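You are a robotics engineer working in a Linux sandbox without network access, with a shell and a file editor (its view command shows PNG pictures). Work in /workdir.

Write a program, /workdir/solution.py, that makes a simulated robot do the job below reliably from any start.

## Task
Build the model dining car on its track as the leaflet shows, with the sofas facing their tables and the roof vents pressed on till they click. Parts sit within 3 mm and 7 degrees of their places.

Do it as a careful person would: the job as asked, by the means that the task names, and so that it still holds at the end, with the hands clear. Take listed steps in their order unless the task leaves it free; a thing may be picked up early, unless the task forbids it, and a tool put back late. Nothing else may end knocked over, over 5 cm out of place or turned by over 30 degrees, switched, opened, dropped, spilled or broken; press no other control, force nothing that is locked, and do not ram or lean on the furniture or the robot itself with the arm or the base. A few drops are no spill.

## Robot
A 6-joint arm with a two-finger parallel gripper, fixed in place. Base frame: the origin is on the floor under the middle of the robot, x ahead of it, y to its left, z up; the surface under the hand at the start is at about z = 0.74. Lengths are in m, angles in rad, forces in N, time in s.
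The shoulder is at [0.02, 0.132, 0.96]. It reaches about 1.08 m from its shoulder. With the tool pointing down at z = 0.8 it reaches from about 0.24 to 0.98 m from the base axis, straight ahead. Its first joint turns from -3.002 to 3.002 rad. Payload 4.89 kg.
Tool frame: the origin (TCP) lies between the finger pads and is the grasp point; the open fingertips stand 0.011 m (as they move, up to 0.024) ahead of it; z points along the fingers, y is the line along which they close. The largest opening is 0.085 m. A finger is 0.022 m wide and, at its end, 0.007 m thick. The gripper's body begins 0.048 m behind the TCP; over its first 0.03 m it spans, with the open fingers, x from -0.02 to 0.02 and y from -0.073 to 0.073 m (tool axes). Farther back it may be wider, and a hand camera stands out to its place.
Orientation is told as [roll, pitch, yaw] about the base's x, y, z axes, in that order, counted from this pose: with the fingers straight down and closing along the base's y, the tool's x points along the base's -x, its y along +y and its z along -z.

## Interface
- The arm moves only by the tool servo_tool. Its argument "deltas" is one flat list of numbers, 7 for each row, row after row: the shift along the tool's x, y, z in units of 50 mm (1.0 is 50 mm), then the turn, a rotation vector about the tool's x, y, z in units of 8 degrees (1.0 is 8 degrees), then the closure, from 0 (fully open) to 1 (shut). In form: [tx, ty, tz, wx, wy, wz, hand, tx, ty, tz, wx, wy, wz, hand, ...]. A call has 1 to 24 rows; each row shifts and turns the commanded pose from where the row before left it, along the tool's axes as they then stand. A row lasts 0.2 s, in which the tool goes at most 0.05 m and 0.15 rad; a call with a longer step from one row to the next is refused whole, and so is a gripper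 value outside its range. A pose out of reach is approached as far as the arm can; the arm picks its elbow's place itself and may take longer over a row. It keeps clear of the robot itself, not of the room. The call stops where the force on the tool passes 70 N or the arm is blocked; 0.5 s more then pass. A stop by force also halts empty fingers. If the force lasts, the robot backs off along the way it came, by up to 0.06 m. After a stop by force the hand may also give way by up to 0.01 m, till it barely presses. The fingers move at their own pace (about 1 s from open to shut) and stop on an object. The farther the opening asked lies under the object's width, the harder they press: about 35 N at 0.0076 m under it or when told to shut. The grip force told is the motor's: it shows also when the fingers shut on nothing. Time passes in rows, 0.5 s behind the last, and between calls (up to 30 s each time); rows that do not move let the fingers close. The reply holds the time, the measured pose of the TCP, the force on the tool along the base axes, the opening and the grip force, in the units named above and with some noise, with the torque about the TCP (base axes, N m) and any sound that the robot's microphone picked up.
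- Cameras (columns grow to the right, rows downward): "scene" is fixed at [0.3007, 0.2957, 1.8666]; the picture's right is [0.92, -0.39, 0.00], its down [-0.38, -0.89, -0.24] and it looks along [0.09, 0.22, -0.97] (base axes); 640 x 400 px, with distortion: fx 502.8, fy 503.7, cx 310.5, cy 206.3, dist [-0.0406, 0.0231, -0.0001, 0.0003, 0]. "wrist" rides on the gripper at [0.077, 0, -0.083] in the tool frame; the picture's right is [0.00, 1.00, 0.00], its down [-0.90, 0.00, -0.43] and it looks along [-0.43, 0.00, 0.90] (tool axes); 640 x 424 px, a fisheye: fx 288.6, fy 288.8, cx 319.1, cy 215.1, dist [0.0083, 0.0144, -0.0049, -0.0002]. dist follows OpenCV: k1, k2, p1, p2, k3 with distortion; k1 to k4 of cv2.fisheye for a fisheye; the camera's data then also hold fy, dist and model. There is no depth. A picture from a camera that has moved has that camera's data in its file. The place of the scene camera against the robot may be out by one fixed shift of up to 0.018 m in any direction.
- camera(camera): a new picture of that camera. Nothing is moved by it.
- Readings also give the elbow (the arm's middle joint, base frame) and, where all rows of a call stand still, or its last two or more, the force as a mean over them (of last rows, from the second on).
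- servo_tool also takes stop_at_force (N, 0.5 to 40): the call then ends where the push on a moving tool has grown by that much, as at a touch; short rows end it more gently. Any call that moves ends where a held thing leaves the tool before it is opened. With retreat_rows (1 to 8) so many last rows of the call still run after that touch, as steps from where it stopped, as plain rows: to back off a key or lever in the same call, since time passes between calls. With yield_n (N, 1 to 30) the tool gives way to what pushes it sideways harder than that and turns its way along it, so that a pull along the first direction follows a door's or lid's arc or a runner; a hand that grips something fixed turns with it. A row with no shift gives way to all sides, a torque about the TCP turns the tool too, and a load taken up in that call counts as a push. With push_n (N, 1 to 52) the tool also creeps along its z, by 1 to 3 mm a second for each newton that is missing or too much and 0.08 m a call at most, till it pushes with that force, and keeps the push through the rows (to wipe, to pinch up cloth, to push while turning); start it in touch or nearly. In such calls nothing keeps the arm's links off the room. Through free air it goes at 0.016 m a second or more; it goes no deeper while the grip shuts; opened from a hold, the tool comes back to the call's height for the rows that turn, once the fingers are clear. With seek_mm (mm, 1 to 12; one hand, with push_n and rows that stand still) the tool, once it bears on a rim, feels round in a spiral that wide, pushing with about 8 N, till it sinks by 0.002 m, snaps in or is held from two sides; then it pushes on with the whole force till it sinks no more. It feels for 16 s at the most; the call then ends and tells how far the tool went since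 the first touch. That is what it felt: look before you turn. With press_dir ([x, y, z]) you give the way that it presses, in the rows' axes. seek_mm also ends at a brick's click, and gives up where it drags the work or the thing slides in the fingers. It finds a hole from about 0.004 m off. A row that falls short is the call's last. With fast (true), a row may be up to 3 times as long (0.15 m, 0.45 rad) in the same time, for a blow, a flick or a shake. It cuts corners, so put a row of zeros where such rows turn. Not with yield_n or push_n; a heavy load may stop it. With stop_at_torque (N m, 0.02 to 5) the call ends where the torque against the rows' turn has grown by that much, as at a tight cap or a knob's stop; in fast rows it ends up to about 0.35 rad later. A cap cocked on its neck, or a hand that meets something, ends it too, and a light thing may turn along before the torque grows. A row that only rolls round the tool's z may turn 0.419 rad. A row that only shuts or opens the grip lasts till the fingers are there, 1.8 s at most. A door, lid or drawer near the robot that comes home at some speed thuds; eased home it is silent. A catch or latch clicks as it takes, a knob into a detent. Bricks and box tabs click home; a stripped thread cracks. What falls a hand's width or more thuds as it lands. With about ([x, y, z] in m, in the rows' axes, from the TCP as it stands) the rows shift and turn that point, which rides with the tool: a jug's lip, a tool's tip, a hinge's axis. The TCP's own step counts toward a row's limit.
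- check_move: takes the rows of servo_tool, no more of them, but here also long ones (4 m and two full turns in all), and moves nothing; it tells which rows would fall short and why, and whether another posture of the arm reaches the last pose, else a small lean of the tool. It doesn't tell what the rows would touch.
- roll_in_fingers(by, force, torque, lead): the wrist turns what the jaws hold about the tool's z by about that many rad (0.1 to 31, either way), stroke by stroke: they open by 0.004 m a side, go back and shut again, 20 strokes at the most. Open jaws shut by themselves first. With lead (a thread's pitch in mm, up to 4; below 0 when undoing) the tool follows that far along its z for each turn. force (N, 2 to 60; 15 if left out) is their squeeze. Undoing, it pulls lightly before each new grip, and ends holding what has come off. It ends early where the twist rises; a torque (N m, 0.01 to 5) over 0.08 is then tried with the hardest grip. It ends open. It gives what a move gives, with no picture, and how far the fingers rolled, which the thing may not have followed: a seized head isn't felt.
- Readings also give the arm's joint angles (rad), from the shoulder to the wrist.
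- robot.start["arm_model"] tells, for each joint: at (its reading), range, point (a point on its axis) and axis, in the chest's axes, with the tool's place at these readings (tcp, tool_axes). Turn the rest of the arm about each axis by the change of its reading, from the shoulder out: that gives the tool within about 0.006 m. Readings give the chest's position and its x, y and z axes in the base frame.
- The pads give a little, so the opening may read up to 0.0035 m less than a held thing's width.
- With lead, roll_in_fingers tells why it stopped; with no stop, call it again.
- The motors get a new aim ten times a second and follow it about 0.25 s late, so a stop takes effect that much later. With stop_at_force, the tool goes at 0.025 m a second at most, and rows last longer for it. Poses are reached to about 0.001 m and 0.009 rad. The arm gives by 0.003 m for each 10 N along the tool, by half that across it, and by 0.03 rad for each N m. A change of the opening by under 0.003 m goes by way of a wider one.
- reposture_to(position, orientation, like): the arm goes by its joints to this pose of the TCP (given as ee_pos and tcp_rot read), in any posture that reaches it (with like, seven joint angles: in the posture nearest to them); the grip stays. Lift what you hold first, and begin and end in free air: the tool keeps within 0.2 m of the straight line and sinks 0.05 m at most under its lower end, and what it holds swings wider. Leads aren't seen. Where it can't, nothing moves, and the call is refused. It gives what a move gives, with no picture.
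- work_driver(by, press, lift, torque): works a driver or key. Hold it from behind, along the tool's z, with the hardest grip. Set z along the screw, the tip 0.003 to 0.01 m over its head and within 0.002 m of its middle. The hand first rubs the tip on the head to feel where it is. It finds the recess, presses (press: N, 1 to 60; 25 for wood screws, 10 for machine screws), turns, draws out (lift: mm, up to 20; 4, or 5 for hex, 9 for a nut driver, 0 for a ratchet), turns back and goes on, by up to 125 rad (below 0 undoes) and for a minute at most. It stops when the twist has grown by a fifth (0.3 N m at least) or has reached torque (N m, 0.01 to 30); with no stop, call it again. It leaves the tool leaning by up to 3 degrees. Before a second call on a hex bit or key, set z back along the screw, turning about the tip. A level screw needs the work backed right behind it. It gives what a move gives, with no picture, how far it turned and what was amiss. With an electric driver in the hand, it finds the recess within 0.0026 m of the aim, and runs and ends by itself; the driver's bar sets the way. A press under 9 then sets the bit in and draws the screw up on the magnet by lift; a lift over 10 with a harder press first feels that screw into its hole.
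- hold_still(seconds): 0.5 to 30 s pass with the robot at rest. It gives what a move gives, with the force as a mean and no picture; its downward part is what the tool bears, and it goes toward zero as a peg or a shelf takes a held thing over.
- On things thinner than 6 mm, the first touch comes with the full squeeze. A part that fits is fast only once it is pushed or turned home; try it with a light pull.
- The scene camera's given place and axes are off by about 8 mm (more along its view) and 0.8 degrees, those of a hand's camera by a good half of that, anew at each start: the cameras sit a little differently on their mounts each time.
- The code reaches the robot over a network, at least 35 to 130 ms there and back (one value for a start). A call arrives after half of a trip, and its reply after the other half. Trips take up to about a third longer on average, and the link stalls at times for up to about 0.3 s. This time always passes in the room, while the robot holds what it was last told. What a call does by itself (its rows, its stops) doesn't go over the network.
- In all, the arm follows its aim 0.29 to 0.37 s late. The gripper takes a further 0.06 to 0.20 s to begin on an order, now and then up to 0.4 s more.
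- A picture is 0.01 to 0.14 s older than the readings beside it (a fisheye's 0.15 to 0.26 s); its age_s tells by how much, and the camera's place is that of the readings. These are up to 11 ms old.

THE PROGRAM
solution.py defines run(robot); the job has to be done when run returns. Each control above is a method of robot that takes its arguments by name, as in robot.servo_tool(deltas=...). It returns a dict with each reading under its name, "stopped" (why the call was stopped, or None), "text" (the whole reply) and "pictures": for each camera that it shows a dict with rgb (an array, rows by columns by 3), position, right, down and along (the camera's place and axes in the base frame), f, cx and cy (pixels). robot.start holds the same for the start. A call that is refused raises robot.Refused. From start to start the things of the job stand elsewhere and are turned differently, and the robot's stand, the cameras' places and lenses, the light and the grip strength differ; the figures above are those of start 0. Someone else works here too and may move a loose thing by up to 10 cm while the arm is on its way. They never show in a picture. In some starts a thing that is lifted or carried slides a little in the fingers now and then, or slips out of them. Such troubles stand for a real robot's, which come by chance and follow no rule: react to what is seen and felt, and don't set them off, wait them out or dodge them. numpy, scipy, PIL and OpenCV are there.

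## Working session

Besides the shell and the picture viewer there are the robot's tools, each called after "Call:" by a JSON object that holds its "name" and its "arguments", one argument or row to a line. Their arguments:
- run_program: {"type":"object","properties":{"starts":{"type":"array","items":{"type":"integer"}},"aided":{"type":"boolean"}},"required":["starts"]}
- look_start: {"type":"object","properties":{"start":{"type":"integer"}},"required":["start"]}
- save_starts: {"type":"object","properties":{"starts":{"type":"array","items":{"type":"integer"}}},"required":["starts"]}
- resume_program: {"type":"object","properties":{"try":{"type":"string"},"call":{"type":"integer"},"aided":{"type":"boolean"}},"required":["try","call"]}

Start 0 reads:
clock: 0.0
ee_pos: [0.4217, 0.2496, 1.0483]
tcp_rot: [0.0, 0.0, 0.0]
wrist_force: [0.1, 0.3, -0.1]
moment: [0.02, 0.01, 0.01]
finger_gap: 0.0851
grasp_force: 0.0
joint angles: [0.295, -0.148, 0.0, 1.951, 1.803, 1.571, 0.295]
elbow: [-0.0028, -0.0119, 1.3806]
chest position: [0.0001, 0.0001, 0.96]
chest axes: [[1.0, 0.0, 0.0], [0.0, 1.0, 0.0], [0.0, 0.0, 1.0]]
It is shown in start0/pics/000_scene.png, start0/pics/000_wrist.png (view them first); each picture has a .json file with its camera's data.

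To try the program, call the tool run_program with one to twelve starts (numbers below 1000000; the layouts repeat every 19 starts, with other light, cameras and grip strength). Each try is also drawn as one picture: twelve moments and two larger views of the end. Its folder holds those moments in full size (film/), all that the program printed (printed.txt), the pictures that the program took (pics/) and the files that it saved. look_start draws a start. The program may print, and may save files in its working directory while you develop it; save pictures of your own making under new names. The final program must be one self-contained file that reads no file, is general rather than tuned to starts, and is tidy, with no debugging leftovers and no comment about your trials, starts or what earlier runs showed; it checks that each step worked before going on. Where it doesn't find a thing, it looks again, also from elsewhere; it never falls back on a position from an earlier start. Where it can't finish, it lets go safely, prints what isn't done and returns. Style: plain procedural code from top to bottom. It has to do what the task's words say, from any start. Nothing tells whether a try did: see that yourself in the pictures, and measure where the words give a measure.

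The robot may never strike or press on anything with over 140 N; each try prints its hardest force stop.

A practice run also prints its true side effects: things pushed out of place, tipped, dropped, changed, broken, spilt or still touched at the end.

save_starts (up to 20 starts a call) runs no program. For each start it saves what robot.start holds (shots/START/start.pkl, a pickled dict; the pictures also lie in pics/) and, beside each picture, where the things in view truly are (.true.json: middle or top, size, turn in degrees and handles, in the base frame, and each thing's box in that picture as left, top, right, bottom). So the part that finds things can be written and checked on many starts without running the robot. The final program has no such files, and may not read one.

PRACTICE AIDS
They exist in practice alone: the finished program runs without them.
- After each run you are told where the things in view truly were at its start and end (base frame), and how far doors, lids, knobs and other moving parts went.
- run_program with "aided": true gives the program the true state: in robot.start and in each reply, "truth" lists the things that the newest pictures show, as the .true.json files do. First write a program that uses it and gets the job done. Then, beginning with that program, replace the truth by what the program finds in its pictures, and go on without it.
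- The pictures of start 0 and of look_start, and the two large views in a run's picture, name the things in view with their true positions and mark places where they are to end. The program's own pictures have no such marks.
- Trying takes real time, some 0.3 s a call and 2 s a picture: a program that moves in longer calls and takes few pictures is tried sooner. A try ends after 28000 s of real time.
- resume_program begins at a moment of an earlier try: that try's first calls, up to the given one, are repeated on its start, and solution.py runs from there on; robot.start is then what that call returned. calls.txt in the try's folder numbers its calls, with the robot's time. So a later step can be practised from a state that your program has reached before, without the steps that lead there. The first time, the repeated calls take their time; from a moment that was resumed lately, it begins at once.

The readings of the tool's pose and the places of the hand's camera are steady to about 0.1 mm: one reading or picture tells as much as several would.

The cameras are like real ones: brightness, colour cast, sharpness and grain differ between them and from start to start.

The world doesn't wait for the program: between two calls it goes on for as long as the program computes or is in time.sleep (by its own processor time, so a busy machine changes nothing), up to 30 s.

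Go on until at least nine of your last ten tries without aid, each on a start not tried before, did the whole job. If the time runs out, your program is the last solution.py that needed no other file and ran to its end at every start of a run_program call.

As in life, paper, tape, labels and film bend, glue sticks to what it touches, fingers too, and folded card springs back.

```bash
cd /workdir; ls -laR . | head -50; cat start0/pics/*.json; nproc; free -g; python3 -V; pip list 2>/dev/null
```

```text
.:
total 16
drwxr-xr-x  4 agent agent 4096 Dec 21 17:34 .
drwxr-xr-x 22 root  root  4096 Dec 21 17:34 ..
drwxr-xr-x  2 agent agent 4096 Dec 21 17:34 pics
drwxr-xr-x  3 agent agent 4096 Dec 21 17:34 start0

./pics:
total 8
drwxr-xr-x 2 agent agent 4096 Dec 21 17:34 .
drwxr-xr-x 4 agent agent 4096 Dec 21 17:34 ..

./start0:
total 12
drwxr-xr-x 3 agent agent 4096 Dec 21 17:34 .
drwxr-xr-x 4 agent agent 4096 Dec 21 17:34 ..
drwxr-xr-x 2 agent agent 4096 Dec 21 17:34 pics

./start0/pics:
total 744
drwxr-xr-x 2 agent agent   4096 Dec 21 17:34 .
drwxr-xr-x 3 agent agent   4096 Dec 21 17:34 ..
-rw-r--r-- 1 agent agent    276 Jan  1  1970 000_scene.json
-rw-r--r-- 1 agent agent 349487 Jan  1  1970 000_scene.png
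-rw-r--r-- 1 agent agent    271 Jan  1  1970 000_wrist.json
-rw-r--r-- 1 agent agent 392453 Jan  1  1970 000_wrist.png
{"position": [0.3007, 0.2957, 1.8666], "right": [0.9191, -0.3941, 0.0], "down": [-0.3829, -0.893, -0.2364], "along": [0.0932, 0.2173, -0.9716], "f": 502.8, "cx": 310.5, "cy": 206.3, "fy": 503.7, "dist": [-0.0406, 0.0231, -0.0001, 0.0003, 0], "model": "radial", "age_s": 0.049}{"position": [0.3452, 0.2499, 1.1313], "right": [0.0008, 1.0, 0.0005], "down": [0.9029, -0.0009, 0.4298], "along": [0.4298, 0.0001, -0.9029], "f": 288.6, "cx": 319.1, "cy": 215.1, "fy": 288.8, "dist": [0.0083, 0.0144, -0.0049, -0.0002], "model": "fisheye", "age_s": 0.19}2
               total        used        free      shared  buff/cache   available
Mem:               3           0           3           0           0           3
Swap:              0           0           0
Python 3.13.15
```

View /workdir/start0/pics/000_scene.png

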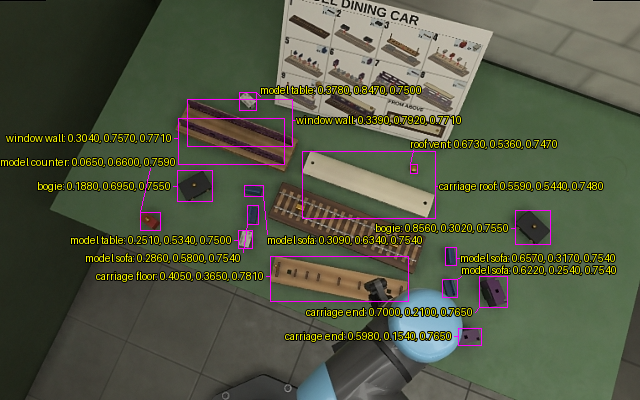

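View /workdir/start0/pics/000_wrist.png

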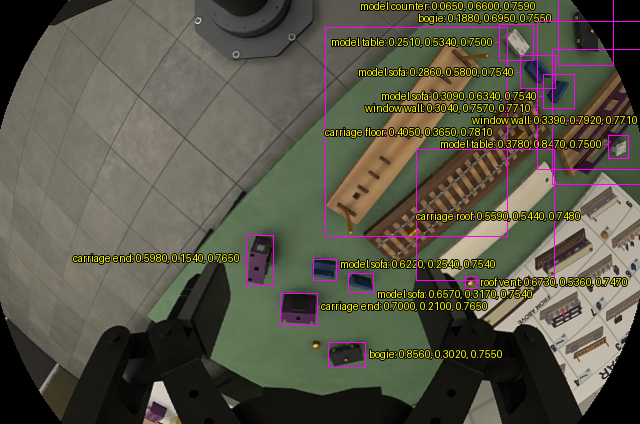

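Call:
{"name": "save_starts", "arguments": {
  "starts": [0,1,2,3,4,5,6,7,8,9,10,11,12,13,14,15,16,17,18]
}}

```text
shots/0: start.pkl, pics/000_scene.true.json, pics/000_wrist.true.json
shots/1: start.pkl, pics/000_scene.true.json, pics/000_wrist.true.json
shots/2: start.pkl, pics/000_scene.true.json, pics/000_wrist.true.json
shots/3: start.pkl, pics/000_scene.true.json, pics/000_wrist.true.json
shots/4: start.pkl, pics/000_scene.true.json, pics/000_wrist.true.json
shots/5: start.pkl, pics/000_scene.true.json, pics/000_wrist.true.json
shots/6: start.pkl, pics/000_scene.true.json, pics/000_wrist.true.json
shots/7: start.pkl, pics/000_scene.true.json, pics/000_wrist.true.json
shots/8: start.pkl, pics/000_scene.true.json, pics/000_wrist.true.json
shots/9: start.pkl, pics/000_scene.true.json, pics/000_wrist.true.json
shots/10: start.pkl, pics/000_scene.true.json, pics/000_wrist.true.json
shots/11: start.pkl, pics/000_scene.true.json, pics/000_wrist.true.json
shots/12: start.pkl, pics/000_scene.true.json, pics/000_wrist.true.json
shots/13: start.pkl, pics/000_scene.true.json, pics/000_wrist.true.json
shots/14: start.pkl, pics/000_scene.true.json, pics/000_wrist.true.json
shots/15: start.pkl, pics/000_scene.true.json, pics/000_wrist.true.json
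shots/16: start.pkl, pics/000_scene.true.json, pics/000_wrist.true.json
shots/17: start.pkl, pics/000_scene.true.json, pics/000_wrist.true.json
shots/18: start.pkl, pics/000_scene.true.json, pics/000_wrist.true.json
```

```bash
cd /workdir; ls -R shots | head -40; python3 -c "
import numpy, scipy, cv2, PIL; print(numpy.__version__, scipy.__version__, cv2.__version__, PIL.__version__)"; python3 -c "import matplotlib; print(matplotlib.__version__)"; which gcc g++ cc clang; python3 -c "import sys; help('modules')" 2>/dev/null | tail -80
```

```text
shots:
0
1
10
11
12
13
14
15
16
17
18
2
3
4
5
6
7
8
9

shots/0:
pics
start.pkl

shots/0/pics:
000_scene.json
000_scene.png
000_scene.true.json
000_wrist.json
000_wrist.png
000_wrist.true.json

shots/1:
pics
start.pkl

shots/1/pics:
000_scene.json
000_scene.png
2.3.5 1.16.1 4.12.0 12.3.0
__future__          _string             fileinput           resource
__hello__           _strptime           fnmatch             rlcompleter
__phello__          _struct             fractions           robot_link
_abc                _suggestions        fsspec              runpy
_aix_support        _symtable           ftplib              sched
_android_support    _sysconfig          functools           scipy
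_apple_support      _sysconfigdata__linux_x86_64-linux-gnu gc                  secrets
_ast                _testbuffer         genericpath         select
_asyncio            _testcapi           getopt              selectors
_bisect             _testclinic         getpass             shelve
_blake2             _testclinic_limited gettext             shlex
_bz2                _testexternalinspection glfw                shutil
_codecs             _testimportmultiple glob                signal
_codecs_cn          _testinternalcapi   graphlib            site
_codecs_hk          _testlimitedcapi    grp                 smtplib
_codecs_iso2022     _testmultiphase     gzip                socket
_codecs_jp          _testsinglephase    hashlib             socketserver
_codecs_kr          _thread             heapq               sqlite3
_codecs_tw          _threading_local    hmac                sre_compile
_collections        _tokenize           html                sre_constants
_collections_abc    _tracemalloc        http                sre_parse
_colorize           _typing             idlelib             ssl
_compat_pickle      _uuid               imaplib             stat
_compression        _warnings           importlib           statistics
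_contextvars        _weakref            importlib_resources string
_csv                _weakrefset         inspect             stringprep
_ctypes             _xxtestfuzz         io                  struct
_ctypes_test        _zoneinfo           ipaddress           subprocess
_curses             abc                 itertools           symtable
_curses_panel       absl                json                sys
_datetime           antigravity         keyword             sysconfig
_dbm                argparse            linecache           syslog
_decimal            array               locale              tabnanny
_elementtree        ast                 logging             tarfile
_functools          asyncio             lzma                tempfile
_gdbm               atexit              mailbox             termios
_hashlib            base64              marshal             test
_heapq              bdb                 math                textwrap
_imp                binascii            mimetypes           this
_interpchannels     bisect              mmap                threading
_interpqueues       builtins            modulefinder        time
_interpreters       bz2                 mujoco              timeit
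_io                 cProfile            multiprocessing     tkinter
_ios_support        calendar            netrc               token
_json               cmath               ntpath              tokenize
_locale             cmd                 nturl2path          tomllib
_lsprof             code                numbers             trace
_lzma               codecs              numpy               traceback
_markupbase         codeop              opcode              tracemalloc
_md5                collections         operator            tty
_multibytecodec     colorsys            optparse            turtle
_multiprocessing    compileall          os                  turtledemo
_opcode             concurrent          pathlib             types
_opcode_metadata    configparser        pdb                 typing
_operator           contextlib          pickle              typing_extensions
_osx_support        contextvars         pickletools         unicodedata
_pickle             copy                pkgutil             unittest
_posixshmem         copyreg             platform            urllib
_posixsubprocess    csv                 plistlib            uuid
_py_abc             ctypes              poplib              venv
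_pydatetime         curses              posix               warnings
_pydecimal          cv2                 posixpath           wave
_pyio               dataclasses         pprint              weakref
_pylong             datetime            profile             webbrowser
_pyrepl             dbm                 pstats              wsgiref
_queue              decimal             pty                 xml
_random             difflib             pwd                 xmlrpc
_sha1               dis                 py_compile          xxlimited
_sha2               doctest             pyclbr              xxlimited_35
_sha3               email               pydoc               xxsubtype
_signal             encodings           pydoc_data          zipapp
_sitebuiltins       ensurepip           pyexpat             zipfile
_socket             enum                queue               zipimport
_sqlite3            errno               quopri              zipp
_sre                etils               random              zlib
_ssl                faulthandler        re                  zoneinfo

Enter any module name to get more help.  Or, type "modules spam" to search
for modules whose name or summary contain the string "spam".
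Traceback (most recent call last):
  File "<string>", line 1, in <module>
    import matplotlib; print(matplotlib.__version__)
    ^^^^^^^^^^^^^^^^^
ModuleNotFoundError: No module named 'matplotlib'
which: no gcc in (/usr/local/sbin:/usr/local/bin:/usr/sbin:/usr/bin:/sbin:/bin)
which: no g++ in (/usr/local/sbin:/usr/local/bin:/usr/sbin:/usr/bin:/sbin:/bin)
which: no cc in (/usr/local/sbin:/usr/local/bin:/usr/sbin:/usr/bin:/sbin:/bin)
which: no clang in (/usr/local/sbin:/usr/local/bin:/usr/sbin:/usr/bin:/sbin:/bin)
```

```bash
cd /workdir; python3 -c "
import json
for s in (0,):
  d=json.load(open(f'shots/{s}/pics/000_scene.true.json'))
  print(type(d))
  for x in (d if isinstance(d,list) else d.items()): print(x)
import pickle
d=pickle.load(open('shots/0/start.pkl','rb'))
for k,v in d.items():
  if k=='pictures':
    for c,p in v.items(): print(c,{a:(b if a!='rgb' else b.shape) for a,b in p.items()})
  else: print(k,repr(v))
"
python3 -c "
import cv2
im=cv2.imread('/workdir/shots/0/pics/000_scene.png'); cv2.imwrite('/tmp/a.png',cv2.resize(im,None,fx=2.5,fy=2.5,interpolation=cv2.INTER_CUBIC))
"
```

```text
<class 'dict'>
('time_s', 0.0)
('things', [{'name': 'bogie', 'centre': [0.188, 0.695, 0.755], 'size': [0.066, 0.046, 0.03], 'yaw': 7.0, 'tilt': 0, 'foot_top_z': [0.74, 0.77], 'box': [177, 170, 212, 201]}, {'name': 'bogie', 'centre': [0.856, 0.302, 0.755], 'size': [0.066, 0.046, 0.03], 'yaw': -71.0, 'tilt': 0, 'foot_top_z': [0.74, 0.77], 'box': [515, 210, 550, 244]}, {'name': 'carriage floor', 'centre': [0.405, 0.365, 0.781], 'size': [0.3, 0.058, 0.083], 'yaw': 146.0, 'tilt': 0, 'foot_top_z': [0.74, 0.823], 'box': [270, 256, 408, 301]}, {'name': 'model sofa', 'centre': [0.309, 0.634, 0.754], 'size': [0.018, 0.036, 0.029], 'yaw': -124.0, 'tilt': 0, 'foot_top_z': [0.74,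 0.769], 'box': [244, 185, 263, 196]}, {'name': 'model sofa', 'centre': [0.286, 0.58, 0.754], 'size': [0.018, 0.036, 0.029], 'yaw': 147.0, 'tilt': 0, 'foot_top_z': [0.74, 0.769], 'box': [247, 205, 258, 224]}, {'name': 'model sofa', 'centre': [0.622, 0.254, 0.754], 'size': [0.018, 0.036, 0.029], 'yaw': -11.0, 'tilt': 0, 'foot_top_z': [0.74, 0.769], 'box': [442, 279, 457, 297]}, {'name': 'model sofa', 'centre': [0.657, 0.317, 0.754], 'size': [0.018, 0.036, 0.029], 'yaw': 159.0, 'tilt': 0, 'foot_top_z': [0.74, 0.769], 'box': [445, 247, 456, 265]}, {'name': 'model table', 'centre': [0.378, 0.847, 0.75], 'size': [0.024, 0.036, 0.021], 'yaw': -158.0, 'tilt': 0, 'foot_top_z': [0.74, 0.761], 'box': [239, 92, 256, 110]}, {'name': 'model table', 'centre': [0.251, 0.534, 0.75], 'size': [0.024, 0.036, 0.021], 'yaw': 142.0, 'tilt': 0, 'foot_top_z': [0.74, 0.761], 'box': [238, 230, 252, 248]}, {'name': 'model counter', 'centre': [0.065, 0.66, 0.759], 'size': [0.022, 0.036, 0.039], 'yaw': 31.0, 'tilt': 0, 'foot_top_z': [0.74, 0.779], 'box': [140, 212, 160, 230]}, {'name': 'carriage end', 'centre': [0.598, 0.154, 0.765], 'size': [0.029, 0.058, 0.05], 'yaw': 78.0, 'tilt': 0, 'foot_top_z': [0.74, 0.79], 'box': [458, 328, 481, 345]}, {'name': 'carriage end', 'centre': [0.7, 0.21, 0.765], 'size': [0.029, 0.058, 0.05], 'yaw': 175.0, 'tilt': 0, 'foot_top_z': [0.74, 0.79], 'box': [479, 276, 507, 307]}, {'name': 'window wall', 'centre': [0.304, 0.757, 0.771], 'size': [0.262, 0.004, 0.05], 'yaw': -45.0, 'tilt': 0, 'foot_top_z': [0.746, 0.796], 'box': [178, 118, 284, 164]}, {'name': 'window wall', 'centre': [0.339, 0.792, 0.771], 'size': [0.262, 0.004, 0.05], 'yaw': -45.0, 'tilt': 0, 'foot_top_z': [0.746, 0.796], 'box': [187, 99, 292, 146]}, {'name': 'carriage roof', 'centre': [0.559, 0.544, 0.748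], 'size': [0.306, 0.058, 0.015], 'yaw': -44.0, 'tilt': 0, 'foot_top_z': [0.74, 0.755], 'box': [302, 151, 435, 218]}, {'name': 'roof vent', 'centre': [0.673, 0.536, 0.747], 'size': [0.017, 0.017, 0.015], 'yaw': -158.0, 'tilt': 0, 'foot_top_z': [0.74, 0.755], 'box': [410, 164, 417, 173]}])
stopped None
text 'clock: 0.0\nee_pos: [0.4217, 0.2496, 1.0483]\ntcp_rot: [0.0, 0.0, 0.0]\nwrist_force: [0.1, 0.3, -0.1]\nmoment: [0.02, 0.01, 0.01]\nfinger_gap: 0.0851\ngrasp_force: 0.0\njoint angles: [0.295, -0.148, 0.0, 1.951, 1.803, 1.571, 0.295]\nelbow: [-0.0028, -0.0119, 1.3806]\nchest position: [0.0001, 0.0001, 0.96]\nchest axes: [[1.0, 0.0, 0.0], [0.0, 1.0, 0.0], [0.0, 0.0, 1.0]]'
clock 0.0
ee_pos [0.4217, 0.2496, 1.0483]
tcp_rot [0.0, 0.0, 0.0]
wrist_force [0.1, 0.3, -0.1]
moment [0.02, 0.01, 0.01]
finger_gap 0.0851
grasp_force 0.0
joint angles [0.295, -0.148, 0.0, 1.951, 1.803, 1.571, 0.295]
elbow [-0.0028, -0.0119, 1.3806]
chest position [0.0001, 0.0001, 0.96]
chest axes [[1.0, 0.0, 0.0], [0.0, 1.0, 0.0], [0.0, 0.0, 1.0]]
scene {'position': array([0.3007, 0.2957, 1.8666]), 'right': array([ 0.9191, -0.3941,  0.    ]), 'down': array([-0.3829, -0.893 , -0.2364]), 'along': array([ 0.0932,  0.2173, -0.9716]), 'f': 502.8, 'cx': 310.5, 'cy': 206.3, 'fy': 503.7, 'dist': array([-0.0406,  0.0231, -0.0001,  0.0003,  0.    ]), 'model': 'radial', 'age_s': 0.049, 'rgb': (400, 640, 3)}
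wrist {'position': array([0.3452, 0.2499, 1.1313]), 'right': array([8.e-04, 1.e+00, 5.e-04]), 'down': array([ 9.029e-01, -9.000e-04,  4.298e-01]), 'along': array([ 4.298e-01,  1.000e-04, -9.029e-01]), 'f': 288.6, 'cx': 319.1, 'cy': 215.1, 'fy': 288.8, 'dist': array([ 0.0083,  0.0144, -0.0049, -0.0002]), 'model': 'fisheye', 'age_s': 0.19, 'rgb': (424, 640, 3)}
arm_model {'at': [0.29409, -0.14888, 0.0, 1.95145, 1.80275, 1.5708, 0.29409], 'range': [[-2.96706, 2.96706], [-1.65806, 1.95477], [0.0, 0.0], [0.03491, 2.86234], [-1.15192, 4.76475], [-2.96706, 2.96706], [-3.05433, 3.05433]], 'point': [[0.06, 0.0, 0.0], [0.02, 0.1321, 0.0], [0.02, 0.1321, 0.0], [-0.0024, -0.0116, 0.4203], [0.3628, 0.099, 0.3302], [0.3259, 0.2206, 0.3302], [0.4217, 0.2496, 0.2303]], 'axis': [[0.0, 0.0, 1.0], [-0.2899, 0.9571, 0.0], [0.0, 0.0, 0.0], [-0.2899, 0.9571, 0.0], [0.2899, -0.9571, 0.0], [-0.9571, -0.2899, -0.0001], [0.0001, 0.0, -1.0]], 'slides': [False, False, False, False, False, False, False], 'tcp': [0.4217, 0.2496, 0.0882], 'tool_axes': [[-1.0, 0.0, -0.0001], [0.0, 1.0, 0.0], [0.0001, 0.0, -1.0]]}
```

View /tmp/a.png

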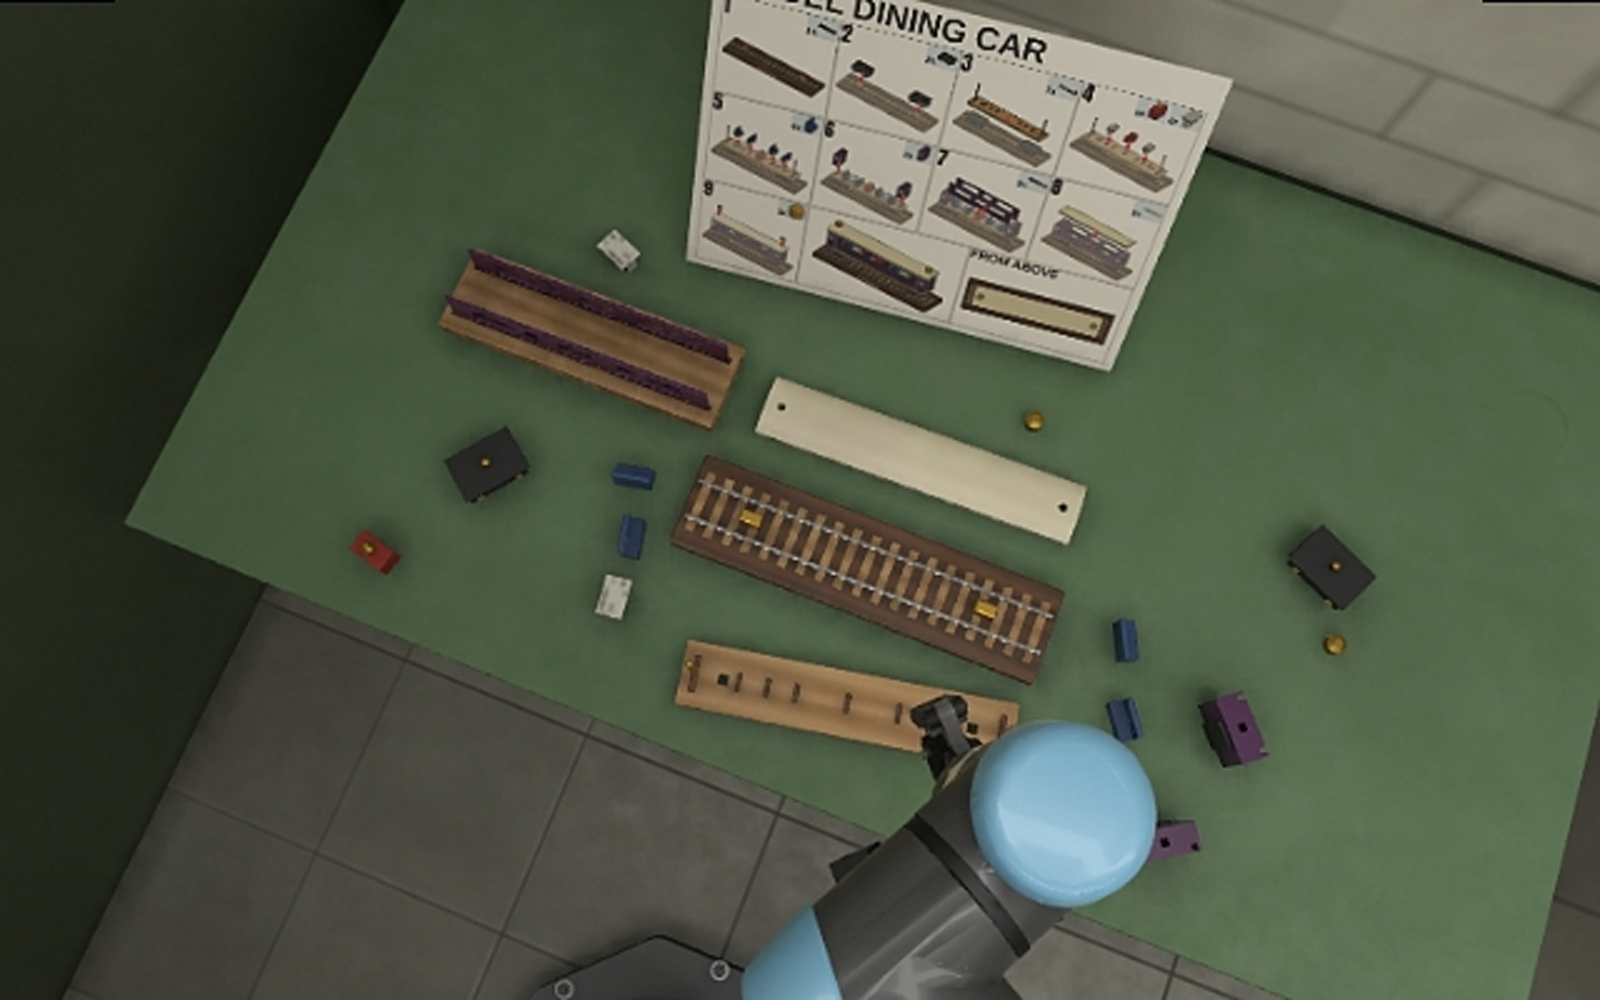

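```bash
cd /workdir; python3 -c "
import cv2, numpy as np
for k,rng in enumerate([range(1,7),range(7,13),range(13,19)]):
  ims=[cv2.resize(cv2.imread(f'shots/{s}/pics/000_scene.png'),None,fx=1.4,fy=1.4,interpolation=cv2.INTER_CUBIC) for s in rng]
  for s,im in zip(rng,ims): cv2.putText(im,str(s),(10,40),0,1.2,(0,255,255),2)
  cv2.imwrite(f'/tmp/m{k}.png',np.vstack([np.hstack(ims[i:i+2]) for i in (0,2,4)]))
"
python3 -c "
import json
d=json.load(open('shots/0/pics/000_scene.true.json')); print(d.keys())
d=json.load(open('shots/0/pics/000_wrist.true.json')); print(d.keys())
"
```

```text
dict_keys(['time_s', 'things'])
dict_keys(['time_s', 'things'])
```

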